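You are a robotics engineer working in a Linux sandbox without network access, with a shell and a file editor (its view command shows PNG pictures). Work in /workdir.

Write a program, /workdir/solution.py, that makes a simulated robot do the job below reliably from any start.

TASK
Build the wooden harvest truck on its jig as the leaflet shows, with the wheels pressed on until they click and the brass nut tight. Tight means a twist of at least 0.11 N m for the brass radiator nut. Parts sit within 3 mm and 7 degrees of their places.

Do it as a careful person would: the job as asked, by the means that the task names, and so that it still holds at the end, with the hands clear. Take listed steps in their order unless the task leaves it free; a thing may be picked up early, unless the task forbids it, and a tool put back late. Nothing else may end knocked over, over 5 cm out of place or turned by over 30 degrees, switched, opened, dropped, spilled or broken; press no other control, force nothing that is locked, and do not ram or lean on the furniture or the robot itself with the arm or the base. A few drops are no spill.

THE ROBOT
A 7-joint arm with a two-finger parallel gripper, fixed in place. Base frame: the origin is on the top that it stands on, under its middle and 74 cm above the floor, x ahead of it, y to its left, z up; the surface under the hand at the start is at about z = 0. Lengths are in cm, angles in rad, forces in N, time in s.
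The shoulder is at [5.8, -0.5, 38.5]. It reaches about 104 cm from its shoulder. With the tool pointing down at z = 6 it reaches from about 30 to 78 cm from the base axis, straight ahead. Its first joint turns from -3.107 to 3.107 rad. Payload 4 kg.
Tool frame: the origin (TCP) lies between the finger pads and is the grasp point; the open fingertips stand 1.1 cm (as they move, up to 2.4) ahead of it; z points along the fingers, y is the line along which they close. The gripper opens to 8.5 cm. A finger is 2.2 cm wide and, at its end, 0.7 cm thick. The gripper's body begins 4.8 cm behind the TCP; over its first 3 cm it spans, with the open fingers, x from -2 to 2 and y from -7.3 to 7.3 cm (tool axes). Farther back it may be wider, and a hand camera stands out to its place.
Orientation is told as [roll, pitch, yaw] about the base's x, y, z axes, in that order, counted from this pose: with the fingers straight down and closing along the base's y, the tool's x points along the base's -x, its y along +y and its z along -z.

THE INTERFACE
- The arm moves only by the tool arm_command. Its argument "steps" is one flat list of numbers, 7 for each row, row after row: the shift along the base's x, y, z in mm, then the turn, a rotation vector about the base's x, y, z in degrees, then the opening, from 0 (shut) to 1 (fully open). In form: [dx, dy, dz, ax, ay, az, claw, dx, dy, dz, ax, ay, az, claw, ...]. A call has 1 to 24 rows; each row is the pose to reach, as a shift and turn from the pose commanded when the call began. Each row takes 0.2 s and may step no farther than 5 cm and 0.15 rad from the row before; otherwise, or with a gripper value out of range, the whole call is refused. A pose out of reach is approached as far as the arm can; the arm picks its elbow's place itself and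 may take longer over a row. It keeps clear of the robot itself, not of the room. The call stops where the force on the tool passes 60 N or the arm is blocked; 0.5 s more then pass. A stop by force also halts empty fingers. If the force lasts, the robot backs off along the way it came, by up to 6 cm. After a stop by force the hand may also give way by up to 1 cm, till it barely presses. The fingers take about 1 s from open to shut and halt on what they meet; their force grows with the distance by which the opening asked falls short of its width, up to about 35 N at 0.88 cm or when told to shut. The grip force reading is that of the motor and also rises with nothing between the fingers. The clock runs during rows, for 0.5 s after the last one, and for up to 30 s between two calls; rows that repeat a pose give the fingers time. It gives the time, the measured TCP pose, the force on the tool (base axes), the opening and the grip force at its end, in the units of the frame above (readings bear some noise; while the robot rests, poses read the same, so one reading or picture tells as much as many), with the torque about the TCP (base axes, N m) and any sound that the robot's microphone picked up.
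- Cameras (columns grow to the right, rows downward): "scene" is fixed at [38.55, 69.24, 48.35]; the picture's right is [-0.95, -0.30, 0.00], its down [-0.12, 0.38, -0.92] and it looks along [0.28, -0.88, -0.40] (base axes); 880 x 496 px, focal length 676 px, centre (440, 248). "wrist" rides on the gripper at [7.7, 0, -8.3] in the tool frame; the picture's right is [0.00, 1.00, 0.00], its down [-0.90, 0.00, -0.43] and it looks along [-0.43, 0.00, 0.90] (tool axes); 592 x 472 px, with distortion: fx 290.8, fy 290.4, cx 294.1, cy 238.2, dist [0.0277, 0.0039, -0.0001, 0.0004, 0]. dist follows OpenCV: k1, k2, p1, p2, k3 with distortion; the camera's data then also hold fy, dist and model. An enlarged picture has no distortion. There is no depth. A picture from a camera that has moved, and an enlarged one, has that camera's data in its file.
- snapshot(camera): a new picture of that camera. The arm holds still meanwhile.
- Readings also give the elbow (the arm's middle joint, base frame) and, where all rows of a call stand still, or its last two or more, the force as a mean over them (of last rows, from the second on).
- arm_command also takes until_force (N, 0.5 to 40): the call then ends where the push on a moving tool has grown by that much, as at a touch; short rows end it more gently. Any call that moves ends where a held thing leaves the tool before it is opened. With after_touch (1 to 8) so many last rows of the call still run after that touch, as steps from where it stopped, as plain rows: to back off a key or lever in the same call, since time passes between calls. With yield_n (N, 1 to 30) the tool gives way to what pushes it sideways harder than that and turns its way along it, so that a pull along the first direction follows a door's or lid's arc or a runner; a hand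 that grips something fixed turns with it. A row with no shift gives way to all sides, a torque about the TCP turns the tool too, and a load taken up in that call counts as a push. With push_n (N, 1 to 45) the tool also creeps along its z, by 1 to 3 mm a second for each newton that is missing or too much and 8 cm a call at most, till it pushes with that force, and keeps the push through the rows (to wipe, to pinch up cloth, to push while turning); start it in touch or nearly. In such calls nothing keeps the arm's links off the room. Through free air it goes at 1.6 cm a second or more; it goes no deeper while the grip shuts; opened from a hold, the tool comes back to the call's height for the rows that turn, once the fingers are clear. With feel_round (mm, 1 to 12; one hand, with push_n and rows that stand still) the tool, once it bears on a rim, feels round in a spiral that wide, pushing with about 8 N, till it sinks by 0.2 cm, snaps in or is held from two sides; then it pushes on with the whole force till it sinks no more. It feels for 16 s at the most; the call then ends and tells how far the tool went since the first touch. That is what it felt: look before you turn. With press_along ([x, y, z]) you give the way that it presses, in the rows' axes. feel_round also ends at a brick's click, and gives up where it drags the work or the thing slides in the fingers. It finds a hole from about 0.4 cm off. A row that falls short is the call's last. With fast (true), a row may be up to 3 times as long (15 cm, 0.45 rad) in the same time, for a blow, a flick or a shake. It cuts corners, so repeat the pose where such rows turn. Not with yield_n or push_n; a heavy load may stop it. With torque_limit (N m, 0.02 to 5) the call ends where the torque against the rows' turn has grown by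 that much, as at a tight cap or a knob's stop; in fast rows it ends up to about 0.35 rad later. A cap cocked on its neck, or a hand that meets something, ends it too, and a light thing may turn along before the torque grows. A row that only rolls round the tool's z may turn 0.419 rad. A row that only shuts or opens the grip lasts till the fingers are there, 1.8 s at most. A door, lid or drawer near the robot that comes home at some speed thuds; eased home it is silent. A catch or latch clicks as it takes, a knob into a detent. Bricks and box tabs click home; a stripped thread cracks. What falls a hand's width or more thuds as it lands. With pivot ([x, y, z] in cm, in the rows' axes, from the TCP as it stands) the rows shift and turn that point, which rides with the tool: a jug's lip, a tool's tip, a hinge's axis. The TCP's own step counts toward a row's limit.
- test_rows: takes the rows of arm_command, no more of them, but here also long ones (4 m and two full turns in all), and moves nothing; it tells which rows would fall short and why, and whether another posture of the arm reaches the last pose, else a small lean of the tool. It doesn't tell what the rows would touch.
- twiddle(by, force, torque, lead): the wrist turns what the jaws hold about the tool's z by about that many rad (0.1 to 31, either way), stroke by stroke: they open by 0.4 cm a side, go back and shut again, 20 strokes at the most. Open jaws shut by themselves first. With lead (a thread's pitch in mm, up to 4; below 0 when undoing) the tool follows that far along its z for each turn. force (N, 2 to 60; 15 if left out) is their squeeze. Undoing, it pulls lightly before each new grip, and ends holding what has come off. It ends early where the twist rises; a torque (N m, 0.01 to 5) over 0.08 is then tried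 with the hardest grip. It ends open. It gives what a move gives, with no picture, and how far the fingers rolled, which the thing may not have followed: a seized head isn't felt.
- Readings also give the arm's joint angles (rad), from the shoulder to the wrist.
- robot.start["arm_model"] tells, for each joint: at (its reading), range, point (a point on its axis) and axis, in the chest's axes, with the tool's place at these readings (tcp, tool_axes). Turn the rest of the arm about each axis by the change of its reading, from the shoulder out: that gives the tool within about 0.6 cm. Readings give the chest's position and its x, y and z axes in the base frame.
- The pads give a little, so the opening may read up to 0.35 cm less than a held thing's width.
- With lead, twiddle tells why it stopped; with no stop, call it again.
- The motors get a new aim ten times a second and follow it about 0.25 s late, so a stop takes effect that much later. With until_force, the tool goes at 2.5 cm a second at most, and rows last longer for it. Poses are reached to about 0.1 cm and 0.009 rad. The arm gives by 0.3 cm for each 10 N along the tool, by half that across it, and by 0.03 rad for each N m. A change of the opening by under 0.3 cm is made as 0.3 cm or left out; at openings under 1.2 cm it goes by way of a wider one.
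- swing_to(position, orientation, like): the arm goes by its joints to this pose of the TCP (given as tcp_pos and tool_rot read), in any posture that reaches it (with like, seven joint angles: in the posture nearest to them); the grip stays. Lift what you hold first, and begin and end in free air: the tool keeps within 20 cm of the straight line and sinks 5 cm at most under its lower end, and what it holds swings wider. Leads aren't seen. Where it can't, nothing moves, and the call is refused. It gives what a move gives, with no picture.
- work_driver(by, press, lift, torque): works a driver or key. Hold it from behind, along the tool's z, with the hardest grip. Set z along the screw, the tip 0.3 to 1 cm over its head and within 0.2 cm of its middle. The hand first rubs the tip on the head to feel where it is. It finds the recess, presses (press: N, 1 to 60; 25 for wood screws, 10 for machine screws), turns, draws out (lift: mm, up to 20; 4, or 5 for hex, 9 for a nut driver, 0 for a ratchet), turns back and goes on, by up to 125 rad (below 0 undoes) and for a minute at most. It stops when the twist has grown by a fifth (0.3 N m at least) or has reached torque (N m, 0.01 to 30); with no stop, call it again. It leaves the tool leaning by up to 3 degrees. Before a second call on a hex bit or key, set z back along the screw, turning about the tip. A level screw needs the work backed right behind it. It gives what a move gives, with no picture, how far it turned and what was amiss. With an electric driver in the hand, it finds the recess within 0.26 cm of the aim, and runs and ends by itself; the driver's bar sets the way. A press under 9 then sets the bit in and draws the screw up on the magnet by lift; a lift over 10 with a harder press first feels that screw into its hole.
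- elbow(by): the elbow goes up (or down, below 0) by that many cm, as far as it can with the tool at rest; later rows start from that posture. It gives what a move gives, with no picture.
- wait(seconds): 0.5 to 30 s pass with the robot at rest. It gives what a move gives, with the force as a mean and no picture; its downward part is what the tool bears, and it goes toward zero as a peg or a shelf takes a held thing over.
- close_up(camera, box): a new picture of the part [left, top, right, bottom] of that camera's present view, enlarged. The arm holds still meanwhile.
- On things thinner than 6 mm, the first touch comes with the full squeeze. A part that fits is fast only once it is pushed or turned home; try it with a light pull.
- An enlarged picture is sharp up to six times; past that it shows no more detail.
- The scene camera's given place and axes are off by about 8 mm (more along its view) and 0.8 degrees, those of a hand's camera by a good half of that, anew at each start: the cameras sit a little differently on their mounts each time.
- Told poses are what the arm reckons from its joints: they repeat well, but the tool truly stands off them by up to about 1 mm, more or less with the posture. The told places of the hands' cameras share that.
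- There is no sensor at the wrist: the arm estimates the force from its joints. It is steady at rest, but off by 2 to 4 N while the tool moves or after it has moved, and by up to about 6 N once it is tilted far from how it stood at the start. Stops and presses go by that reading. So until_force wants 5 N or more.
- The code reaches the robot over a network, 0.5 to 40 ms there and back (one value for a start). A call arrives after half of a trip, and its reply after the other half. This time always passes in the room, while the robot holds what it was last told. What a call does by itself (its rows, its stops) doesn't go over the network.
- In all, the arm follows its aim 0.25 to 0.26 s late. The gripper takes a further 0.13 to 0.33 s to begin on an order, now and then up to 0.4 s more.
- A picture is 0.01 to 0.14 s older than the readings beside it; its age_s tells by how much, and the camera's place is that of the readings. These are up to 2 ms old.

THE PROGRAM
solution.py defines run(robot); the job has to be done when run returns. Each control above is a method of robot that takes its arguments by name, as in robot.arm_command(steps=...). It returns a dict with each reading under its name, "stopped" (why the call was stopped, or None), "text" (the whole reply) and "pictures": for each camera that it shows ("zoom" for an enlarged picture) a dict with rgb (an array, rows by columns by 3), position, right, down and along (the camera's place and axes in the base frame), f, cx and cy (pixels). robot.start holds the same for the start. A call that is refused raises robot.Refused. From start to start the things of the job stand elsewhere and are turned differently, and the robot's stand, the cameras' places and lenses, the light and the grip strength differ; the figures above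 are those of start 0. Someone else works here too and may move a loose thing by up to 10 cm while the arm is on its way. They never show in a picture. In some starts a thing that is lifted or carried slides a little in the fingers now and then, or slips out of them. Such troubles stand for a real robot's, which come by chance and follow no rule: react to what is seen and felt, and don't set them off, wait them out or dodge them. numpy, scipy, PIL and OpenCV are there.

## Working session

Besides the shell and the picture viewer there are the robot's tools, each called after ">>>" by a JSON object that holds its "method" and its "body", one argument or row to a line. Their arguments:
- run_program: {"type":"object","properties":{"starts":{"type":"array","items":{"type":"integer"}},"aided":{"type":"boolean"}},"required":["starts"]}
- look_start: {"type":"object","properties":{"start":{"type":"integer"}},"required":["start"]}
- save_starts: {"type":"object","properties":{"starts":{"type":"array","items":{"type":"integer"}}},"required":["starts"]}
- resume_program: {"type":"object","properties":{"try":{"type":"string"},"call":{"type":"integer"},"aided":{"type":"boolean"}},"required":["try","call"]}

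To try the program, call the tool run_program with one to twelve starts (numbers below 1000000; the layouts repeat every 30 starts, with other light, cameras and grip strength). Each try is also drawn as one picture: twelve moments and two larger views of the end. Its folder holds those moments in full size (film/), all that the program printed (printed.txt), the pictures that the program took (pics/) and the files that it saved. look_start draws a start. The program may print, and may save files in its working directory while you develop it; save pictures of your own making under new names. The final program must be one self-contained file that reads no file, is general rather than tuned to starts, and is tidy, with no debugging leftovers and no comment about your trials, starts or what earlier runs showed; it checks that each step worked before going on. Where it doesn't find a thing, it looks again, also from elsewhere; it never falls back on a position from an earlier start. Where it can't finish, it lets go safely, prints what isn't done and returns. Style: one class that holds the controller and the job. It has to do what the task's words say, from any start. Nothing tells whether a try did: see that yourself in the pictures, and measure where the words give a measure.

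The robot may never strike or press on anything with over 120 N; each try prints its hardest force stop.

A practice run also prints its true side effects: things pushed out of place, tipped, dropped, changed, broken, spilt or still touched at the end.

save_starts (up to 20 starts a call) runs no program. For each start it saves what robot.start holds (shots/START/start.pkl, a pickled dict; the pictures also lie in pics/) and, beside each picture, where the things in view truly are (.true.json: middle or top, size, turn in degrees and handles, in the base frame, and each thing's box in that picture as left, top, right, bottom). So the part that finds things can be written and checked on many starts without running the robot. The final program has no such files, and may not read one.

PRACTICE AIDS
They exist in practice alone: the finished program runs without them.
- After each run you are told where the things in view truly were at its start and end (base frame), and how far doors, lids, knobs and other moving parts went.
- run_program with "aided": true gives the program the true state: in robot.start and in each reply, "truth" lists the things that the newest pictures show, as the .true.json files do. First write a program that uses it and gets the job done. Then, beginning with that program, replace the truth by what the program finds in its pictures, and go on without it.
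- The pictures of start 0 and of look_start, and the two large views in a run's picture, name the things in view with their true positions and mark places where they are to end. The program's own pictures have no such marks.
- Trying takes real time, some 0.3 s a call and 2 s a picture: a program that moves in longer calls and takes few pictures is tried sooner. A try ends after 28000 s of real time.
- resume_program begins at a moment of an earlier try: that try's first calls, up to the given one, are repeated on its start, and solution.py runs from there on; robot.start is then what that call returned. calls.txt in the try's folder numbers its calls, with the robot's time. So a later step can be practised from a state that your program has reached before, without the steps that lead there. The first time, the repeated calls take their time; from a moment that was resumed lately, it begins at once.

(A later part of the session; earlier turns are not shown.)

```bash
cd /workdir && sed -n 1290,1702p solution.py
```

```text
    def racked(thing, pose):
        """Whether a thing at a pose is a panel that stands upright on its rack."""
        return any(thing is panel and np.abs(pose[2] - slot[2]).max() < 0.2 for panel, slot in PANEL_SLOTS)

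    def detour(self, part, limit, goal=None):
        """The first of the fewest moves that take a part by way of free spots to a goal, if one is given; or None."""
        thing, stages = part.kind, []
        for spot, rest in product(self.free_spots(part), thing.rests[:1 if limit == MAKESHIFT else None]):
            if apply(rest, thing.outlines[0][0])[:, 2].min() < 0.25:
                repeats = (thing.symmetries[:, :3, :3] @ rest[2, :3] @ rest[2, :3] > 0.999).sum()
                stages += [flat(*spot, yaw) @ rest for yaw in np.arange(0, 2 * pi / repeats, pi / 4)]
        if goal is not None and part is self.held and self.racked(thing, part.pose):
            stages.append(part.pose)
        plans = list(self.transfers(part, stages, limit))
        firsts = np.array([plan.cost + apply(plan.goal, thing.middle)[2] / 2 if plan else np.inf for plan in plans])
        if np.isinf(firsts).all():
            return None
        if goal is None:
            return plans[firsts.argmin()]
        allowed = thing.grips[2] < limit
        onward = self.rate(part, goal, thing.grips, allowed, fitting=True)[0]
        for _ in range(3):
            takes = [self.rate(part, stage, thing.grips, np.isfinite(onward), taking=True)[0] for stage in stages]
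            values = (takes + onward + thing.grips[2]).min(1)
            if np.isfinite(firsts + values).any():
                return plans[(firsts + values).argmin()]
            onward = np.min([onward] + [self.rate(part, stages[k], thing.grips, allowed)[0] + values[k]
                                        for k in np.argsort(values)[:min(np.isfinite(values).sum(), 24)]], 0)
        return None

    def put_aside(self, part):
        """The best move that takes a part to a free spot or, failing that, a held one back; or None."""
        plan = self.detour(part, MAKESHIFT) or self.detour(part, np.inf)
        if plan:
            return plan
        return next(self.transfers(part, [part.pose], np.inf)) if part is self.held else self.drag_plan(part)

    def best_move(self, parts, goal):
        """The best move that takes one of the parts to a goal, or toward it; or None."""
        for limit in (MAKESHIFT, np.inf):
            plans = [plan for part in parts for plan in self.transfers(part, [goal], limit, fitting=True) if plan]
            if plans:
                return min(plans, key=lambda plan: plan.cost)
            for part in parts:
                plan = None if self.engaged(part, goal) else self.detour(part, limit, goal)
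                if plan:
                    return plan
        return None

    def make_room(self, parts, goal):
        """A move that brings the first of the parts within a grip: of a neighbour that hinders, or a drag; or None."""
        part, everything = parts[0], self.parts
        neighbours = [other for other in self.loose() if other not in parts and not other.lost]
        neighbours.sort(key=lambda other: min(norm((other.pose - pose)[:3, 3]) for pose in (goal, part.pose)))
        for count, neighbour in enumerate(neighbours[:3], 1):
            self.parts = [other for other in everything if other not in neighbours[:count]]
            helps = self.best_move([part], goal)
            self.parts = everything
            if helps:
                return self.put_aside(neighbour) or self.drag_plan(part)
        return None if self.engaged(part, goal) else self.drag_plan(part)

    def next_move(self, thing, goal):
        """The next move toward getting a part of a kind to a goal, which may be to clear the way; or None."""
        blocking = self.in_the_way(thing, goal)
        if self.held:
            plan = self.best_move([self.held], goal) if self.held.kind is thing and not blocking else None
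            return plan or self.put_aside(self.held)
        parts = [part for part in blocking if part.kind is thing][:1]
        parts = parts or [part for part in self.loose() if part.kind is thing and not part.lost]
        for other in blocking:
            if other not in parts:
                return self.put_aside(other)
        return self.best_move(parts, goal) or self.make_room(parts, goal)

    # Handling parts.

    def close_look(self, thing, pose):
        """An enlarged picture of a thing."""
        return self.look(apply(pose, thing.middle), 3 + 1.2 * thing.size.max())

    def lean(self):
        """The angle about the tool's y from its z to the way down."""
        return np.arctan2(*-self.tool()[2, [0, 2]])

    def grasp(self, plan):
        """Closes the fingers on a part with the planned grip."""
        part, thing = plan.part, plan.part.kind
        grip = inv(part.pose) @ plan.take
        self.open(plan.width + SPARE)
        self.travel(plan.take @ flat(z=-7))
        for back in (2.5, 0):
            guesses = [shifted(part.pose, (x, y, 0)) for x, y in product((0, -0.4, 0.4) if back else (0,), repeat=2)]
            view = self.close_look(thing, part.pose)
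            pose, quality = self.refit([view], thing, guesses, ON_TABLE, solids=self.cover(part))
            if quality < 0.55:
                part.lost = True
                raise Setback(f'the {thing.name} is not where it was')
            part.pose = pose
            self.move(pose @ grip @ flat(z=-back), 0.4 + back, until_force=8)
        self.open(0)
        if abs(self.opening() - plan.width) > 0.4 or self.opening() < 0.15:
            self.open(plan.width + SPARE)
            part.lost = True
            raise Setback(f'the {thing.name} was not gripped')
        self.held, self.width, self.leant = part, max(plan.width, self.opening()), self.lean()
        self.gripped = self.in_hand = shifted(inv(grip), (inv(self.tool()) @ part.pose - inv(grip))[:3, 3] * [1, 0, 1])

    def lift(self):
        """Raises the held part into free air, slowly at first, and looks how it sits in the fingers."""
        self.move(shifted(self.aimed, 1.5 * UP), 0.3)
        self.move(self.above(self.aimed))
        self.inspect()

    def inspect(self):
        """Measures how the held part, which may have slid or turned, sits in the fingers; tells whether it was seen."""
        thing, tool, lean = self.held.kind, self.tool(), self.lean()
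        views, solids = [self.close_look(thing, tool @ self.in_hand)], self.cover(self.held)
        before, pads = tool @ self.gripped, flat(z=fingertip(self.opening()) - 0.7)
        pose, best = self.fit(views, thing, before, GRIPPED, 0.25, tool, solids)
        best += 0.07 - 0.8 * max(np.abs(apply(pose - before, thing.skin)).max() - 0.1, 0)
        moves = [(down, 0) for down in (0.3, -0.3, 0.6, -0.6, 0.9, -0.9, 1.2)]
        moves += product((0, 0.5), (-0.06, 0.06, -0.2, 0.2))
        for angle, (down, turn) in product(np.linspace(lean, self.leant, 1 + int(abs(lean - self.leant) / 0.2)), moves):
            if best < 0.95:
                axes = tool @ pads @ about(1, angle)
                guess = axes @ flat(z=down) @ about(1, turn) @ inv(axes) @ before
                slid, score = self.fit(views, thing, guess, SLID, 0.25, axes, solids)
                score -= norm(turn_between(before, slid))
                if score > max(best, 0.5):
                    pose, best, self.gripped = slid, score, inv(tool) @ slid
        if best > 0.5:
            self.in_hand, self.leant = inv(tool) @ pose, lean
        return best > 0.5

    def fitted(self):
        """The parts that are on the truck."""
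        return [part for part in self.parts if part.place is not None]

    def truck(self):
        """The chassis with the parts that are on it, as one thing."""
        return assembly(CHASSIS, [(part.kind, part.place) for part in self.fitted()])

    def truck_in(self, view, last):
        """The pose of the chassis as the camera has it in this view, or the last one if the view shows too little."""
        truck, held = self.truck(), self.held_solids()
        pose, quality = self.fit([view], truck, self.chassis, NEARLY, 0.25, self.chassis, held)
        if quality < 0.25 and self.match(view, truck, last, 0.06, held).count > 100:
            raise Setback('the truck is not where it was')
        if quality < 0.45:
            return last
        shift = inv(self.chassis) @ pose
        self.chassis = self.chassis @ flat(*shift[:2, 3] / 2, 0, heading(shift) / 2)
        for part in self.fitted():
            part.pose = self.chassis @ part.place
        return pose

    def line_up(self, place, offset):
        """Brings the held part to an offset from its place; gives that place as the camera has it."""
        truck = self.chassis
        for _ in range(5):
            if not self.inspect():
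                break
            truck = self.truck_in(self.look(), truck)
            hover = shifted(truck @ place @ inv(self.in_hand), offset)
            miss = np.abs(apply((hover - self.aimed) @ self.in_hand, self.held.kind.skin)).max()
            self.move(hover, 1.0, until_force=8)
            if miss < 0.3:
                return truck @ place
        raise Setback('the part in the hand could not be lined up')

    def push(self, pose, force=6):
        """Takes the tool slowly to a pose, or as far as it gets with this force."""
        way = (pose - self.aimed)[:3, 3]
        for left in np.arange(norm(way) // 2.4, -1, -1):
            if self.feel(shifted(pose, -2.4 * left * way / max(norm(way), 2.4)), 0.1, until_force=force):
                break

    def lower(self, goal, slack, force=6):
        """Lowers the held part toward a goal, as far as the fingers have room."""
        stops = shifted(goal @ inv(self.in_hand), np.outer(np.linspace(-0.1, slack, 8), UP))
        gaps = hand_gap(stops, hand_balls(self.width + RELEASE), self.obstacles())
        self.push(stops[np.minimum(gaps, 0.1).argmax()], force)

    def height_over(self, goal):
        """How far the held part is above a goal."""
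        return (self.tool() @ self.in_hand - goal)[2, 3]

    def press_wheel(self, goal):
        """Slides the held wheel onto its axle and presses on, by small steps, just till it clicks."""
        home, at_rest = goal @ inv(self.in_hand), np.array(self.now['wrist_force'])
        way = -goal[:3, :3] @ WHEEL.entry / norm(WHEEL.entry)
        for depth in np.arange(max((self.aimed - home)[:3, 3] @ way, -0.2), 0.45, 0.06):
            stopped = self.feel(shifted(home, depth * way), 0.1, until_force=8)
            self.held.fast = 'snap' in self.now['text']
            if self.held.fast or stopped or (at_rest - self.now['wrist_force']) @ way > 11:
                break
        return self.held.fast

    def twist(self, angle, torque):
        """Screws the nut on by an angle or until the twist has risen to a torque; tells what stopped it."""
        stopped = self.call('twiddle', by=angle, force=15, torque=torque, lead=1.0)
        self.aimed, self.claw = self.tool(), self.opening() / FULL_OPENING
        return stopped or ''

    def screw_nut(self, goal):
        """Sets the held nut on its thread and turns it until it is tight; tells whether it took the thread.

        The torque is known only roughly, so the nut has to stop a fresh turn at once, and then gets a firmer one.
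        """
        nut, height = self.held, min(THREAD - 0.3, self.height_over(goal) - 0.1)
        self.feel(shifted(goal @ inv(self.in_hand), height * UP), 0.04, until_force=6)
        if self.height_over(goal) > THREAD + 0.15:
            return False
        for _ in range(7):
            stopped = self.twist(30, TIGHT)
            if stopped and 'torque asked for' not in stopped:
                break
            nut.fast = bool(stopped) and self.now['fingers rolled'] < 1
            self.feel(shifted(self.aimed, ((goal - self.aimed)[2, 3] + fingertip(self.width) + 0.5) * UP))
            if nut.fast:
                self.twist(0.6, FIRM)
                break
        return True

    def feel_round(self, radius):
        """Lets the held part feel for a hole, in a spiral of this many mm; the arm ends aimed a little deeper."""
        self.call('arm_command', steps=[0] * 21, push_n=7, feel_round=radius, press_along=[0, 0, -1])
        self.aimed = shifted(self.tool(), -0.25 * UP)
        self.inspect()

    def set_on_pins(self, goal):
        """Lowers the held part, pushing harder and feeling round if it catches; tells whether it is on its pins."""
        part, slack = self.held, self.held.kind.slack
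        for force in (6, 12):
            self.lower(goal, slack, force)
            self.inspect()
            if self.height_over(goal) < slack + 0.15:
                break
        if not self.engaged(part, goal):
            self.feel_round(4)
        if self.engaged(part, goal) and self.height_over(goal) > slack + 0.15:
            self.feel_round(2)
        return self.engaged(part, goal)

    def insert(self, goal):
        """Carries the held part to its place on the truck, seats it, lets go and checks it."""
        part, thing, place, planned = self.held, self.held.kind, inv(self.chassis) @ goal, self.in_hand
        offset = goal[:3, :3] @ thing.entry * (1 + 0.35 / norm(thing.entry))
        seat = self.press_wheel if thing is WHEEL else self.screw_nut if thing is NUT else self.set_on_pins
        if self.engaged(part, goal):
            seat(goal)
        else:
            self.travel(self.above(shifted(goal @ inv(planned), offset)))
            seen = self.line_up(place, offset)
            slid = np.abs(apply(self.in_hand - planned, thing.skin)).max() > 0.2
            if slid and not any(self.transfers(part, [goal], np.inf, fitting=True)):
                raise Setback(f'the {thing.name} has slid too far in the fingers')
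            if not seat(seen):
                self.move(shifted(seen @ inv(self.in_hand), offset), 0.3)
                raise Setback(f'the {thing.name} does not go in')
        part.lost = True  # Until it is seen in its place.
        self.let_go(goal)
        if thing is WHEEL:
            self.settle()
        view = self.look()
        seen = self.truck_in(view, self.chassis) @ place
        guesses = [shifted(seen, height * UP) for height in np.arange(0, thing.slack + 0.3, 0.3)]
        pose, quality = self.refit([view], thing, guesses, SEATED, reach=0.25, solids=self.cover(part))
        part.pose, part.lost = self.chassis @ place, quality < 0.45 or not self.is_home(part, pose, seen)

    def is_home(self, part, pose, goal):
        """Whether a part at a pose is done with."""
        return np.abs(self.misses(part.kind, pose, goal)).max() < 0.25 and (part.fast or part.kind.slack > 0)

    def put_down(self, goal):
        """Sets the held part on the table, or back on its rack."""
        thing = self.held.kind
        self.travel(self.above(goal @ inv(self.in_hand)))
        self.inspect()
        racked, slack = self.racked(thing, goal), self.table_slack(self.held)
        hover = (thing.entry[2] if racked else slack) + 0.45
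        self.move(shifted(goal @ inv(self.in_hand), hover * UP), 1.0, until_force=8)
        if not racked:
            self.lower(goal, slack)
        elif not self.set_on_pins(goal):
            raise Setback(f'the {thing.name} does not go back on its rack')
        self.let_go(goal)

    def drag(self, tool, by):
        """Presses the shut fingertips on what they meet at a pose of the tool, and draws it along."""
        self.open(0)
        self.travel(tool @ flat(z=-5))
        self.move(shifted(tool, 1.2 * UP), 1.0, until_force=8)
        self.push(shifted(tool, -0.3 * UP))
        self.feel(shifted(self.aimed, by), min(norm(by) / 5, 0.3), push_n=7, press_along=[0, 0, -1])
        self.move(self.aimed @ flat(z=-5), 1.0)

    def settle(self):
        """Slides the chassis back down into its jig if it is seen to have ridden up on one of the stops."""
        guesses = [self.chassis @ flat(x) @ about(1, 0.003 * x) @ flat(-x) for x in (0, -11.7, 11.7)]
        viewpoint = self.aimed
        for far in (0.5, 0.8, 1.2):
            pose, quality = self.refit([self.look()], self.truck(), guesses, TILTED, axes=self.chassis)
            corners = apply(inv(self.chassis) @ pose, list(product((-10.3, 10.3), (-3, 3), [0])))
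            x, _, rise = corners[corners[:, 2].argmax()]
            tools = self.chassis @ flat(x, 0, rise + fingertip(0)) @ about(2, np.arange(12) * pi / 6) @ TOOL_DOWN
            cost = strain(arm_joints(tools[:, None], SWIVELS)).min(1)
            cost[hand_gap(tools, hand_balls(0), self.obstacles()) < 0.2] = np.inf
            if quality < 0.6 or rise < 0.3 or np.isinf(cost.min()):
                return
            downhill = pose[:3, 2] * [1, 1, 0]
            self.drag(tools[cost.argmin()], far * downhill / norm(downhill))
            self.travel(viewpoint)
            self.open(FULL_OPENING)

    def let_go(self, pose):
        """Leaves the held part at a pose and draws the hand back."""
        self.open(self.width + RELEASE)
        self.held.pose, self.held = pose, None
        self.move(self.aimed @ flat(z=-7), 0.7)

    # The job.

    def recover(self, plan):
        """Gets back into free air after a setback, and notes a part that has left the hand or a move that failed."""
        self.call('wait', seconds=1)
        part = self.held
        if part and (abs(self.opening() - self.width) > 0.45 or self.opening() < 0.15):
            part.pose, part.lost, self.held = self.tool() @ self.in_hand, True, None
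        elif plan:
            self.failed.append(plan.goal @ inv(self.in_hand) if part else plan.take)
            if part and plan.fitting and self.engaged(part, plan.goal):
                part.lost = True
                self.let_go(self.tool() @ self.in_hand)
        if not self.held and self.room(np.array([self.now['joint angles']]))[0] < 2:
            self.feel(self.aimed @ flat(z=-4), 1.0, until_force=10)
        self.feel(self.above(self.aimed), 1.0, until_force=10)

    def carry_out(self, plan, goal):
        """Takes up the part of a plan or, if it is in the hand, brings it to the plan's end."""
        if plan.goal is None:
            self.drag(plan.take, plan.by)
            plan.part.pose, plan.part.lost = shifted(plan.part.pose, plan.by), True
        elif plan.part is not self.held:
            self.grasp(plan)
            if not (plan.fitting and self.engaged(plan.part, goal)):
                self.lift()
        elif plan.fitting:
            self.gripped, self.in_hand = (pose @ inv(plan.goal) @ goal for pose in (self.gripped, self.in_hand))
            plan.goal = goal
            self.insert(goal)
        else:
            self.put_down(plan.goal)

    def install(self, thing, place):
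        """Gets a part of a kind to its place on the truck."""
        self.failed, reviewed = [], 0
        for _ in range(40):
            goal, plan = self.chassis @ place, None
            try:
                if not self.held and len(self.failed) >= reviewed + 2:
                    reviewed = len(self.failed)
                    self.review()
                for part in self.loose():
                    if part.lost and not self.held:
                        self.search(part)
                    at_rest = part is not self.held and not part.lost
                    if part.kind is thing and at_rest and self.is_home(part, part.pose, goal):
                        part.place = place
                        return
                if self.held or not any(part.lost for part in self.loose()):
                    plan = self.next_move(thing, goal)
                    if plan:
                        self.carry_out(plan, goal)
                    elif self.failed:
                        self.failed, reviewed = [], 0
                    else:
                        break
            except Setback as setback:
                print(f'{thing.name}: {str(setback).splitlines()[0]}')
                with suppress(Setback):
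                    self.recover(plan)
        raise Impasse(f'the {thing.name} could not be fitted')

    def retire(self):
        """Sets down what is in the hand and takes the hand clear."""
        with suppress(Setback):
            plan = self.put_aside(self.held) if self.held else None
            if plan:
                self.put_down(plan.goal)
        with suppress(Setback):
            if self.held:
                self.push(shifted(self.aimed, -self.aimed[2, 3] * UP))
                self.let_go(self.tool() @ self.in_hand)
            self.feel(shifted(self.aimed, 10 * UP), until_force=10)

    def build(self):
        """Does the steps of the leaflet in their order, or tells which are left."""
        steps = list(STEPS)
        try:
            self.take_stock()
            while steps:
                self.install(*steps[0])
                del steps[0]
            print('The truck is built.')
        except Exception as reason:
            print(f'Stopped: {reason}. Not fitted:', ', '.join(thing.name for thing, _ in steps))
        self.retire()


def run(robot):
    TruckBuilder(robot).build()
```

```bash
cd /workdir && cp -r dev/src dev/src_v12 && cp solution.py dev/solution_v12.py && md5sum solution.py
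```

```text
954b44d945bd0b9660804e57f1333043  solution.py
```

>>> {"method": "run_program", "body": {
  "starts": [20,21,22,23,24,25,26,27,28,29],
  "aided": false
}}

```text
start 20: the program ran to its end; ended at 981 s after 497 calls; force stops 0; side effects: none; picture: runs/056_start20/film.png
truly, at the start (base frame, cm): teal truck hood middle [86.2, -1.1, 1.7], turned -102.0 degrees; teal truck cab middle [75.4, 2.8, 3.3], turned 167.0 degrees; slatted truck side middle [31.0, 2.8, 2.7], turned -178.0 degrees; slatted truck side middle [31.1, -1.0, 2.7], turned -178.0 degrees; cream truck tailgate middle [30.8, 6.6, 2.6], turned -88.0 degrees; silver truck grille middle [30.7, 10.3, 2.9], turned -88.0 degrees; little hay bale middle [44.9, -5.5, 0.8], turned -8.0 degrees; orange wooden pumpkin middle [24.3, 23.2, 2.0], turned 4.0 degrees; white wooden pumpkin middle [33.7, 17.7, 2.0], turned -87.0 degrees; wooden truck wheel middle [73.0, 24.0, 3.3], turned -158.0 degrees; wooden truck wheel middle [74.5, 20.3, 3.3], turned -158.0 degrees; wooden truck wheel middle [76.0, 16.6, 3.3], turned -158.0 degrees; wooden truck wheel middle [77.5, 12.8, 3.3], turned -158.0 degrees; brass radiator nut middle [61.2, 13.8, 0.9], turned 179.0 degrees; wooden truck chassis middle [53.1, 8.0, 5.6], turned 180.0 degrees; rail holder middle [30.9, 4.7, 0.9], turned -178.0 degrees
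truly, at the end (base frame, cm): teal truck hood middle [60.2, 8.0, 5.9], turned 180.0 degrees; teal truck cab middle [54.0, 8.0, 7.5], turned 180.0 degrees; slatted truck side middle [46.8, 10.5, 5.1], turned 0.0 degrees; slatted truck side middle [46.7, 5.6, 5.1], turned 0.0 degrees; cream truck tailgate middle [42.0, 8.1, 5.0], turned -1.0 degrees; silver truck grille middle [64.1, 8.0, 5.3], turned 180.0 degrees; little hay bale middle [46.7, 8.1, 5.0], turned 0.0 degrees; orange wooden pumpkin middle [48.8, 8.0, 7.8], turned 124.0 degrees; white wooden pumpkin middle [44.7, 8.0, 7.8], turned 91.0 degrees; wooden truck wheel middle [60.4, 3.9, 3.5], turned 0.0 degrees; wooden truck wheel middle [46.2, 3.9, 3.5], turned 0.0 degrees; wooden truck wheel middle [60.5, 12.1, 3.5], turned 180.0 degrees; wooden truck wheel middle [46.3, 12.2, 3.5], turned 180.0 degrees; brass radiator nut middle [61.4, 8.0, 8.5], turned -142.0 degrees; wooden truck chassis middle [53.1, 8.0, 5.6], turned 180.0 degrees; rail holder middle [30.9, 4.7, 0.9], turned -178.0 degrees
The truck is built.

start 21: the program ran to its end; ended at 934 s after 451 calls; force stops 0; side effects: none; picture: runs/056_start21/film.png
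truly, at the start (base frame, cm): teal truck hood middle [68.2, 38.7, 1.7], turned -149.0 degrees; teal truck cab middle [67.1, 53.6, 3.3], turned -176.0 degrees; slatted truck side middle [35.6, 1.0, 2.7], turned -137.0 degrees; slatted truck side middle [38.2, -1.8, 2.7], turned -137.0 degrees; cream truck tailgate middle [33.1, 3.8, 2.6], turned -47.0 degrees; silver truck grille middle [30.5, 6.6, 2.9], turned -47.0 degrees; little hay bale middle [53.2, 24.6, 0.8], turned 137.0 degrees; orange wooden pumpkin middle [18.9, 18.6, 2.0], turned -21.0 degrees; white wooden pumpkin middle [17.3, 8.0, 2.0], turned -82.0 degrees; wooden truck wheel middle [49.3, 51.1, 3.3], turned -119.0 degrees; wooden truck wheel middle [52.8, 49.1, 3.3], turned -119.0 degrees; wooden truck wheel middle [56.3, 47.2, 3.3], turned -119.0 degrees; wooden truck wheel middle [59.8, 45.3, 3.3], turned -119.0 degrees; brass radiator nut middle [45.5, 15.7, 0.9], turned -68.0 degrees; wooden truck chassis middle [46.0, 29.1, 5.6], turned -135.0 degrees; truck leaflet middle [68.7, 10.9, 13.3], turned -126.0 degrees
truly, at the end (base frame, cm): teal truck hood middle [51.1, 34.0, 5.9], turned -136.0 degrees; teal truck cab middle [46.6, 29.7, 7.5], turned -136.0 degrees; slatted truck side middle [39.7, 26.4, 5.1], turned 44.0 degrees; slatted truck side middle [43.1, 22.8, 5.1], turned 44.0 degrees; cream truck tailgate middle [38.0, 21.4, 5.0], turned -136.0 degrees; silver truck grille middle [53.9, 36.6, 5.3], turned -136.0 degrees; little hay bale middle [41.4, 24.6, 5.0], turned 44.0 degrees; orange wooden pumpkin middle [42.9, 26.0, 7.8], turned 158.0 degrees; white wooden pumpkin middle [40.0, 23.3, 7.8], turned -38.0 degrees; wooden truck wheel middle [54.1, 31.2, 3.5], turned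 44.0 degrees; wooden truck wheel middle [38.2, 27.2, 3.5], turned -136.0 degrees; wooden truck wheel middle [48.4, 37.1, 3.5], turned -136.0 degrees; wooden truck wheel middle [43.9, 21.3, 3.5], turned 44.0 degrees; brass radiator nut middle [52.0, 34.8, 8.4], turned 88.0 degrees; wooden truck chassis middle [46.0, 29.1, 5.6], turned -136.0 degrees; rail holder middle [34.4, 2.4, 0.9], turned -137.0 degrees
hood: the hood is not where it was
The truck is built.

start 22: the program ran to its end; ended at 925 s after 452 calls; force stops 0; side effects: none; picture: runs/056_start22/film.png
truly, at the start (base frame, cm): teal truck hood middle [18.3, 38.5, 1.7], turned -109.0 degrees; teal truck cab middle [41.9, 23.0, 3.3], turned 88.0 degrees; slatted truck side middle [42.8, 73.9, 2.7], turned 82.0 degrees; slatted truck side middle [39.0, 74.4, 2.7], turned 82.0 degrees; cream truck tailgate middle [46.6, 73.4, 2.6], turned 172.0 degrees; silver truck grille middle [50.3, 72.8, 2.9], turned 172.0 degrees; little hay bale middle [23.9, 60.7, 0.8], turned -118.0 degrees; orange wooden pumpkin middle [19.5, 52.3, 2.0], turned 20.0 degrees; white wooden pumpkin middle [24.5, 82.1, 2.0], turned -162.0 degrees; wooden truck wheel middle [28.0, 29.0, 3.3], turned 101.0 degrees; wooden truck wheel middle [24.1, 28.3, 3.3], turned 101.0 degrees; wooden truck wheel middle [20.1, 27.5, 3.3], turned 101.0 degrees; wooden truck wheel middle [16.2, 26.7, 3.3], turned 101.0 degrees; brass radiator nut middle [46.0, 43.3, 0.9], turned 168.0 degrees; truck leaflet middle [2.9, 63.4, 13.3], turned 91.0 degrees; wheel holder middle [22.1, 27.7, 0.7], turned 101.0 degrees
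truly, at the end (base frame, cm): teal truck hood middle [32.9, 44.8, 5.9], turned 88.0 degrees; teal truck cab middle [33.0, 51.0, 7.5], turned 89.0 degrees; slatted truck side middle [30.7, 58.3, 5.1], turned 89.0 degrees; slatted truck side middle [35.5, 58.2, 5.1], turned 89.0 degrees; cream truck tailgate middle [33.2, 63.0, 5.0], turned 89.0 degrees; silver truck grille middle [32.8, 41.0, 5.3], turned 89.0 degrees; little hay bale middle [33.1, 58.3, 5.0], turned -91.0 degrees; orange wooden pumpkin middle [33.1, 56.3, 7.8], turned 34.0 degrees; white wooden pumpkin middle [33.2, 60.3, 7.8], turned -147.0 degrees; wooden truck wheel middle [28.8, 44.7, 3.5], turned -91.0 degrees; wooden truck wheel middle [29.0, 58.9, 3.5], turned -91.0 degrees; wooden truck wheel middle [37.0, 44.5, 3.5], turned 89.0 degrees; wooden truck wheel middle [37.3, 58.7, 3.5], turned 89.0 degrees; brass radiator nut middle [32.9, 43.6, 8.4], turned 10.0 degrees; wooden truck chassis middle [33.0, 51.9, 5.6], turned 89.0 degrees; rail holder middle [44.7, 73.6, 0.9], turned 82.0 degrees
The truck is built.

start 23: the program ran to its end; ended at 898 s after 451 calls; force stops 0; side effects: none; picture: runs/056_start23/film.png
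truly, at the start (base frame, cm): teal truck hood middle [37.5, 23.0, 1.7], turned -170.0 degrees; teal truck cab middle [25.2, 0.4, 3.3], turned 46.0 degrees; slatted truck side middle [75.8, 35.7, 2.7], turned 77.0 degrees; slatted truck side middle [72.1, 36.6, 2.7], turned 77.0 degrees; cream truck tailgate middle [79.5, 34.9, 2.6], turned 167.0 degrees; silver truck grille middle [83.2, 34.0, 2.9], turned 167.0 degrees; little hay bale middle [68.7, 18.4, 0.8], turned -57.0 degrees; orange wooden pumpkin middle [50.1, 1.5, 2.0], turned 96.0 degrees; white wooden pumpkin middle [51.2, 39.7, 2.0], turned -161.0 degrees; wooden truck wheel middle [35.8, 3.2, 3.3], turned 16.0 degrees; wooden truck wheel middle [34.7, 7.1, 3.3], turned 16.0 degrees; wooden truck wheel middle [33.6, 10.9, 3.3], turned 16.0 degrees; wooden truck wheel middle [32.5, 14.8, 3.3], turned 16.0 degrees; brass radiator nut middle [60.2, 36.5, 0.9], turned -51.0 degrees; wooden truck chassis middle [53.0, 20.4, 5.6], turned 45.0 degrees; wheel holder middle [34.0, 9.0, 0.7], turned 16.0 degrees
truly, at the end (base frame, cm): teal truck hood middle [47.9, 15.5, 5.9], turned 44.0 degrees; teal truck cab middle [52.3, 19.8, 7.5], turned 44.0 degrees; slatted truck side middle [59.2, 23.1, 5.1], turned 44.0 degrees; slatted truck side middle [55.8, 26.6, 5.1], turned 44.0 degrees; cream truck tailgate middle [61.0, 28.2, 5.0], turned 44.0 degrees; silver truck grille middle [45.2, 12.9, 5.3], turned 43.0 degrees; little hay bale middle [57.6, 24.8, 5.0], turned -136.0 degrees; orange wooden pumpkin middle [56.2, 23.5, 7.8], turned -147.0 degrees; white wooden pumpkin middle [59.0, 26.2, 7.8], turned 137.0 degrees; wooden truck wheel middle [55.1, 28.2, 3.5], turned -136.0 degrees; wooden truck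 wheel middle [60.8, 22.3, 3.5], turned 44.0 degrees; wooden truck wheel middle [50.6, 12.4, 3.5], turned -136.0 degrees; wooden truck wheel middle [44.8, 18.3, 3.5], turned 44.0 degrees; brass radiator nut middle [47.0, 14.7, 8.5], turned -104.0 degrees; wooden truck chassis middle [53.0, 20.4, 5.6], turned 44.0 degrees; rail holder middle [77.7, 35.3, 0.9], turned 77.0 degrees
orange pumpkin: the orange pumpkin is not where it was
The truck is built.

start 24: the program ran to its end; ended at 924 s after 444 calls; force stops 0; side effects: none; picture: runs/056_start24/film.png
truly, at the start (base frame, cm): teal truck hood middle [18.6, 44.1, 1.7], turned 97.0 degrees; teal truck cab middle [49.4, 22.9, 3.3], turned 81.0 degrees; slatted truck side middle [25.8, 79.5, 2.7], turned 86.0 degrees; slatted truck side middle [22.0, 79.8, 2.7], turned 86.0 degrees; cream truck tailgate middle [29.6, 79.2, 2.6], turned 176.0 degrees; silver truck grille middle [33.4, 79.0, 2.9], turned 176.0 degrees; little hay bale middle [42.7, 62.9, 0.8], turned 150.0 degrees; orange wooden pumpkin middle [49.3, 46.2, 2.0], turned 111.0 degrees; white wooden pumpkin middle [42.5, 76.7, 2.0], turned -25.0 degrees; wooden truck wheel middle [41.0, 26.8, 3.3], turned 83.0 degrees; wooden truck wheel middle [37.1, 27.3, 3.3], turned 83.0 degrees; wooden truck wheel middle [33.1, 27.8, 3.3], turned 83.0 degrees; wooden truck wheel middle [29.1, 28.3, 3.3], turned 83.0 degrees; brass radiator nut middle [23.3, 64.0, 0.9], turned 159.0 degrees; truck leaflet middle [3.8, 61.1, 13.3], turned 90.0 degrees; wooden truck chassis middle [33.0, 51.9, 5.6], turned 90.0 degrees
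truly, at the end (base frame, cm): teal truck hood middle [32.9, 44.8, 5.9], turned 89.0 degrees; teal truck cab middle [33.0, 51.0, 7.5], turned 89.0 degrees; slatted truck side middle [35.6, 58.2, 5.1], turned 89.0 degrees; slatted truck side middle [30.7, 58.4, 5.1], turned 89.0 degrees; cream truck tailgate middle [33.2, 63.0, 5.0], turned 89.0 degrees; silver truck grille middle [32.9, 41.0, 5.3], turned 89.0 degrees; little hay bale middle [33.1, 58.3, 5.0], turned -91.0 degrees; orange wooden pumpkin middle [33.2, 56.3, 7.8], turned 3.0 degrees; white wooden pumpkin middle [33.2, 60.3, 7.8], turned 7.0 degrees; wooden truck wheel middle [28.8, 44.7, 3.5], turned -91.0 degrees; wooden truck wheel middle [29.0, 58.9, 3.5], turned -91.0 degrees; wooden truck wheel middle [37.0, 44.5, 3.5], turned 89.0 degrees; wooden truck wheel middle [37.3, 58.7, 3.5], turned 89.0 degrees; brass radiator nut middle [32.9, 43.6, 8.4], turned 56.0 degrees; wooden truck chassis middle [33.0, 51.9, 5.6], turned 89.0 degrees; truck leaflet middle [3.8, 61.1, 13.3], turned 90.0 degrees
The truck is built.

start 25: the program ran to its end; ended at 959 s after 476 calls; force stops 0; side effects: none; picture: runs/056_start25/film.png
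truly, at the start (base frame, cm): teal truck hood middle [4.3, -25.4, 1.7], turned 127.0 degrees; teal truck cab middle [-2.3, -30.3, 3.3], turned -52.0 degrees; slatted truck side middle [44.5, -62.5, 2.7], turned -40.0 degrees; slatted truck side middle [46.9, -59.6, 2.7], turned -40.0 degrees; cream truck tailgate middle [42.1, -65.4, 2.6], turned 50.0 degrees; silver truck grille middle [39.6, -68.3, 2.9], turned 50.0 degrees; little hay bale middle [18.4, -63.5, 0.8], turned -47.0 degrees; orange wooden pumpkin middle [22.0, -75.8, 2.0], turned 156.0 degrees; white wooden pumpkin middle [53.3, -71.1, 2.0], turned -80.0 degrees; wooden truck wheel middle [2.4, -39.6, 3.3], turned -58.0 degrees; wooden truck wheel middle [5.8, -37.5, 3.3], turned -58.0 degrees; wooden truck wheel middle [9.2, -35.4, 3.3], turned -58.0 degrees; wooden truck wheel middle [12.6, -33.3, 3.3], turned -58.0 degrees; brass radiator nut middle [30.6, -49.7, 0.9], turned 177.0 degrees; truck leaflet middle [35.5, -23.0, 13.3], turned -47.0 degrees; wooden truck chassis middle [20.4, -53.0, 5.6], turned -45.0 degrees
truly, at the end (base frame, cm): teal truck hood middle [15.4, -48.0, 5.9], turned -45.0 degrees; teal truck cab middle [19.8, -52.3, 7.5], turned -44.0 degrees; slatted truck side middle [26.7, -55.8, 5.1], turned -45.0 degrees; slatted truck side middle [23.3, -59.2, 5.1], turned -46.0 degrees; cream truck tailgate middle [28.3, -60.9, 5.0], turned 135.0 degrees; silver truck grille middle [12.8, -45.3, 5.3], turned -45.0 degrees; little hay bale middle [25.0, -57.5, 5.0], turned 135.0 degrees; orange wooden pumpkin middle [23.5, -56.1, 7.8], turned 34.0 degrees; white wooden pumpkin middle [26.4, -58.9, 7.8], turned -49.0 degrees; wooden truck wheel middle [18.2, -44.9, 3.5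], turned 135.0 degrees; wooden truck wheel middle [28.3, -54.9, 3.5], turned 135.0 degrees; wooden truck wheel middle [12.4, -50.7, 3.5], turned -45.0 degrees; wooden truck wheel middle [22.4, -60.8, 3.5], turned -45.0 degrees; brass radiator nut middle [14.6, -47.1, 8.4], turned 121.0 degrees; wooden truck chassis middle [20.5, -53.0, 5.6], turned -45.0 degrees; rail holder middle [43.3, -63.9, 0.9], turned -40.0 degrees
bale: the held thing left the tool; the commanded pose is now the measured one
The truck is built.

start 26: the program ran to its end; ended at 890 s after 450 calls; force stops 0; side effects: none; picture: runs/056_start26/film.png
truly, at the start (base frame, cm): teal truck hood middle [43.0, -18.4, 1.7], turned 84.0 degrees; teal truck cab middle [29.7, -11.1, 3.3], turned 5.0 degrees; slatted truck side middle [70.8, 34.8, 2.7], turned 73.0 degrees; slatted truck side middle [67.1, 35.9, 2.7], turned 73.0 degrees; cream truck tailgate middle [74.4, 33.7, 2.6], turned 163.0 degrees; silver truck grille middle [78.1, 32.6, 2.9], turned 163.0 degrees; little hay bale middle [63.9, 5.9, 0.8], turned 50.0 degrees; orange wooden pumpkin middle [58.0, 29.7, 2.0], turned 119.0 degrees; white wooden pumpkin middle [60.0, 46.5, 2.0], turned 19.0 degrees; wooden truck wheel middle [49.5, -3.8, 3.3], turned 61.0 degrees; wooden truck wheel middle [46.0, -1.8, 3.3], turned 61.0 degrees; wooden truck wheel middle [42.5, 0.1, 3.3], turned 61.0 degrees; wooden truck wheel middle [39.0, 2.1, 3.3], turned 61.0 degrees; brass radiator nut middle [71.3, 15.1, 0.9], turned 109.0 degrees; truck leaflet middle [30.0, 26.5, 13.3], turned 41.0 degrees; wooden truck chassis middle [56.5, 16.9, 5.6], turned 45.0 degrees
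truly, at the end (base frame, cm): teal truck hood middle [51.4, 12.0, 5.9], turned 44.0 degrees; teal truck cab middle [55.8, 16.3, 7.5], turned 44.0 degrees; slatted truck side middle [59.4, 23.1, 5.1], turned 44.0 degrees; slatted truck side middle [62.8, 19.6, 5.1], turned 44.0 degrees; cream truck tailgate middle [64.5, 24.7, 5.0], turned 44.0 degrees; silver truck grille middle [48.7, 9.3, 5.3], turned 45.0 degrees; little hay bale middle [61.1, 21.3, 5.0], turned 44.0 degrees; orange wooden pumpkin middle [59.6, 20.0, 7.8], turned 115.0 degrees; white wooden pumpkin middle [62.5, 22.7, 7.8], turned 108.0 degrees; wooden truck wheel middle [48.4, 14.8, 3.5], turned 44.0 degrees; wooden truck wheel middle [58.6, 24.7, 3.5], turned -136.0 degrees; wooden truck wheel middle [54.1, 8.9, 3.5], turned 44.0 degrees; wooden truck wheel middle [64.3, 18.7, 3.5], turned 44.0 degrees; brass radiator nut middle [50.5, 11.1, 8.4], turned 147.0 degrees; wooden truck chassis middle [56.5, 16.9, 5.6], turned 44.0 degrees; rail holder middle [72.6, 34.2, 0.9], turned 73.0 degrees
The truck is built.

start 27: the program ran to its end; ended at 1000 s after 471 calls; force stops 0; side effects: none; picture: runs/056_start27/film.png
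truly, at the start (base frame, cm): teal truck hood middle [13.1, 45.7, 1.7], turned 79.0 degrees; teal truck cab middle [43.4, 25.6, 3.3], turned 99.0 degrees; slatted truck side middle [30.5, 82.0, 2.7], turned 85.0 degrees; slatted truck side middle [26.8, 82.3, 2.7], turned 85.0 degrees; cream truck tailgate middle [34.3, 81.6, 2.6], turned 175.0 degrees; silver truck grille middle [38.1, 81.2, 2.9], turned 175.0 degrees; little hay bale middle [48.2, 59.1, 0.8], turned 161.0 degrees; orange wooden pumpkin middle [18.4, 67.2, 2.0], turned 63.0 degrees; white wooden pumpkin middle [48.8, 78.6, 2.0], turned -67.0 degrees; wooden truck wheel middle [29.4, 26.5, 3.3], turned 82.0 degrees; wooden truck wheel middle [25.4, 27.1, 3.3], turned 82.0 degrees; wooden truck wheel middle [21.4, 27.6, 3.3], turned 82.0 degrees; wooden truck wheel middle [17.5, 28.2, 3.3], turned 82.0 degrees; brass radiator nut middle [24.6, 46.5, 0.9], turned -51.0 degrees; wooden truck chassis middle [33.0, 51.9, 5.6], turned 90.0 degrees; wheel holder middle [23.4, 27.2, 0.7], turned 82.0 degrees
truly, at the end (base frame, cm): teal truck hood middle [33.0, 44.8, 5.9], turned 90.0 degrees; teal truck cab middle [33.0, 51.1, 7.5], turned 90.0 degrees; slatted truck side middle [35.4, 58.3, 5.1], turned 90.0 degrees; slatted truck side middle [30.5, 58.3, 5.1], turned 90.0 degrees; cream truck tailgate middle [32.9, 63.1, 5.0], turned 89.0 degrees; silver truck grille middle [33.0, 41.0, 5.3], turned 90.0 degrees; little hay bale middle [33.0, 58.3, 5.0], turned 90.0 degrees; orange wooden pumpkin middle [32.9, 56.3, 7.8], turned -116.0 degrees; white wooden pumpkin middle [32.9, 60.3, 7.8], turned -38.0 degrees; wooden truck wheel middle [28.9, 44.6, 3.5], turned -90.0 degrees; wooden truck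 wheel middle [28.8, 58.8, 3.5], turned -90.0 degrees; wooden truck wheel middle [37.1, 44.6, 3.5], turned 90.0 degrees; wooden truck wheel middle [37.1, 58.8, 3.5], turned 90.0 degrees; brass radiator nut middle [33.0, 43.6, 8.4], turned 167.0 degrees; wooden truck chassis middle [33.0, 51.9, 5.6], turned 90.0 degrees; rail holder middle [32.4, 81.8, 0.9], turned 85.0 degrees
bale: the bale is not where it was
The truck is built.

start 28: the program ran to its end; ended at 865 s after 427 calls; force stops 0; side effects: none; picture: runs/056_start28/film.png
truly, at the start (base frame, cm): teal truck hood middle [22.6, 16.6, 1.7], turned 6.0 degrees; teal truck cab middle [38.6, 9.2, 3.3], turned 68.0 degrees; slatted truck side middle [31.2, 71.6, 2.7], turned 87.0 degrees; slatted truck side middle [27.4, 71.8, 2.7], turned 87.0 degrees; cream truck tailgate middle [35.0, 71.4, 2.6], turned 177.0 degrees; silver truck grille middle [38.8, 71.2, 2.9], turned 177.0 degrees; little hay bale middle [46.3, 18.1, 0.8], turned -179.0 degrees; orange wooden pumpkin middle [49.7, 62.7, 2.0], turned 136.0 degrees; white wooden pumpkin middle [19.0, 57.5, 2.0], turned -51.0 degrees; wooden truck wheel middle [39.4, 26.7, 3.3], turned 97.0 degrees; wooden truck wheel middle [35.4, 26.2, 3.3], turned 97.0 degrees; wooden truck wheel middle [31.4, 25.7, 3.3], turned 97.0 degrees; wooden truck wheel middle [27.5, 25.2, 3.3], turned 97.0 degrees; brass radiator nut middle [45.4, 41.8, 0.9], turned -97.0 degrees; truck leaflet middle [1.4, 45.3, 13.3], turned 95.0 degrees; wooden truck chassis middle [33.0, 46.9, 5.6], turned 90.0 degrees
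truly, at the end (base frame, cm): teal truck hood middle [32.9, 39.8, 5.9], turned 88.0 degrees; teal truck cab middle [33.0, 46.0, 7.5], turned 89.0 degrees; slatted truck side middle [35.6, 53.2, 5.1], turned 89.0 degrees; slatted truck side middle [30.7, 53.3, 5.1], turned 89.0 degrees; cream truck tailgate middle [33.3, 58.0, 5.0], turned -90.0 degrees; silver truck grille middle [32.8, 36.0, 5.3], turned 89.0 degrees; little hay bale middle [33.1, 53.3, 5.0], turned 89.0 degrees; orange wooden pumpkin middle [33.1, 51.3, 7.8], turned 3.0 degrees; white wooden pumpkin middle [33.2, 55.3, 7.8], turned -51.0 degrees; wooden truck wheel middle [28.8, 39.7, 3.5], turned 89.0 degrees; wooden truck wheel middle [29.0, 53.9, 3.5], turned -91.0 degrees; wooden truck wheel middle [37.0, 39.5, 3.5], turned 89.0 degrees; wooden truck wheel middle [37.3, 53.7, 3.5], turned 89.0 degrees; brass radiator nut middle [32.9, 38.6, 8.4], turned -108.0 degrees; wooden truck chassis middle [33.0, 46.9, 5.6], turned 89.0 degrees; rail holder middle [33.1, 71.4, 0.9], turned 87.0 degrees
The truck is built.

start 29: the program ran to its end; ended at 1146 s after 514 calls; force stops 0; side effects: none; picture: runs/056_start29/film.png
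truly, at the start (base frame, cm): teal truck hood middle [72.5, 38.5, 1.7], turned -64.0 degrees; teal truck cab middle [84.0, 34.8, 3.3], turned 170.0 degrees; slatted truck side middle [22.9, 37.6, 2.7], turned 158.0 degrees; slatted truck side middle [21.5, 34.1, 2.7], turned 158.0 degrees; cream truck tailgate middle [24.3, 41.1, 2.6], turned -112.0 degrees; silver truck grille middle [25.7, 44.7, 2.9], turned -112.0 degrees; little hay bale middle [46.0, 23.3, 0.8], turned -1.0 degrees; orange wooden pumpkin middle [41.7, 48.6, 2.0], turned 72.0 degrees; white wooden pumpkin middle [6.4, 35.4, 2.0], turned 64.0 degrees; wooden truck wheel middle [68.8, 29.5, 3.3], turned -167.0 degrees; wooden truck wheel middle [69.7, 25.6, 3.3], turned -167.0 degrees; wooden truck wheel middle [70.6, 21.7, 3.3], turned -167.0 degrees; wooden truck wheel middle [71.5, 17.8, 3.3], turned -167.0 degrees; brass radiator nut middle [84.2, 43.3, 0.9], turned 50.0 degrees; truck leaflet middle [57.7, 2.8, 13.3], turned -178.0 degrees; wooden truck chassis middle [48.1, 33.0, 5.6], turned 180.0 degrees
truly, at the end (base frame, cm): teal truck hood middle [55.2, 33.0, 5.9], turned -180.0 degrees; teal truck cab middle [48.9, 33.1, 7.5], turned -180.0 degrees; slatted truck side middle [41.7, 30.5, 5.1], turned 1.0 degrees; slatted truck side middle [41.7, 35.4, 5.1], turned -180.0 degrees; cream truck tailgate middle [36.9, 33.0, 5.0], turned 0.0 degrees; silver truck grille middle [59.0, 33.1, 5.3], turned -179.0 degrees; little hay bale middle [41.7, 33.0, 5.0], turned -180.0 degrees; orange wooden pumpkin middle [43.7, 33.0, 7.8], turned 68.0 degrees; white wooden pumpkin middle [39.7, 32.9, 7.8], turned -71.0 degrees; wooden truck wheel middle [55.4, 28.9, 3.5], turned 0.0 degrees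; wooden truck wheel middle [41.2, 37.1, 3.5], turned -180.0 degrees; wooden truck wheel middle [55.4, 37.2, 3.5], turned -180.0 degrees; wooden truck wheel middle [41.2, 28.8, 3.5], turned 0.0 degrees; brass radiator nut middle [56.4, 33.1, 8.4], turned 146.0 degrees; wooden truck chassis middle [48.1, 33.0, 5.6], turned -180.0 degrees; rail holder middle [23.6, 39.3, 0.9], turned 158.0 degrees
cab: the held thing left the tool; the commanded pose is now the measured one
The truck is built.
```

```bash
cd /workdir; ls runs/056_start25; head -5 runs/056_start25/calls.txt | cut -c1-300; grep -n -i "twiddle" runs/056_start25/calls.txt | cut -c1-300; grep -c -i "snap\|click" runs/056_start2*/calls.txt
```

```text
calls.txt
film
film.png
pics
printed.txt
solution.py
1 1.6 s arm_command
2 5.1 s arm_command
3 6.1 s wait
4 6.1 s close_up
5 8.5 s arm_command
291:291 535.2 s twiddle
293:293 609.4 s twiddle
295:295 648.1 s twiddle
297:297 661.1 s twiddle
299:299 673.7 s twiddle
runs/056_start20/calls.txt:0
runs/056_start21/calls.txt:0
runs/056_start22/calls.txt:0
runs/056_start23/calls.txt:0
runs/056_start24/calls.txt:0
runs/056_start25/calls.txt:0
runs/056_start26/calls.txt:0
runs/056_start27/calls.txt:0
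runs/056_start28/calls.txt:0
runs/056_start29/calls.txt:0
```

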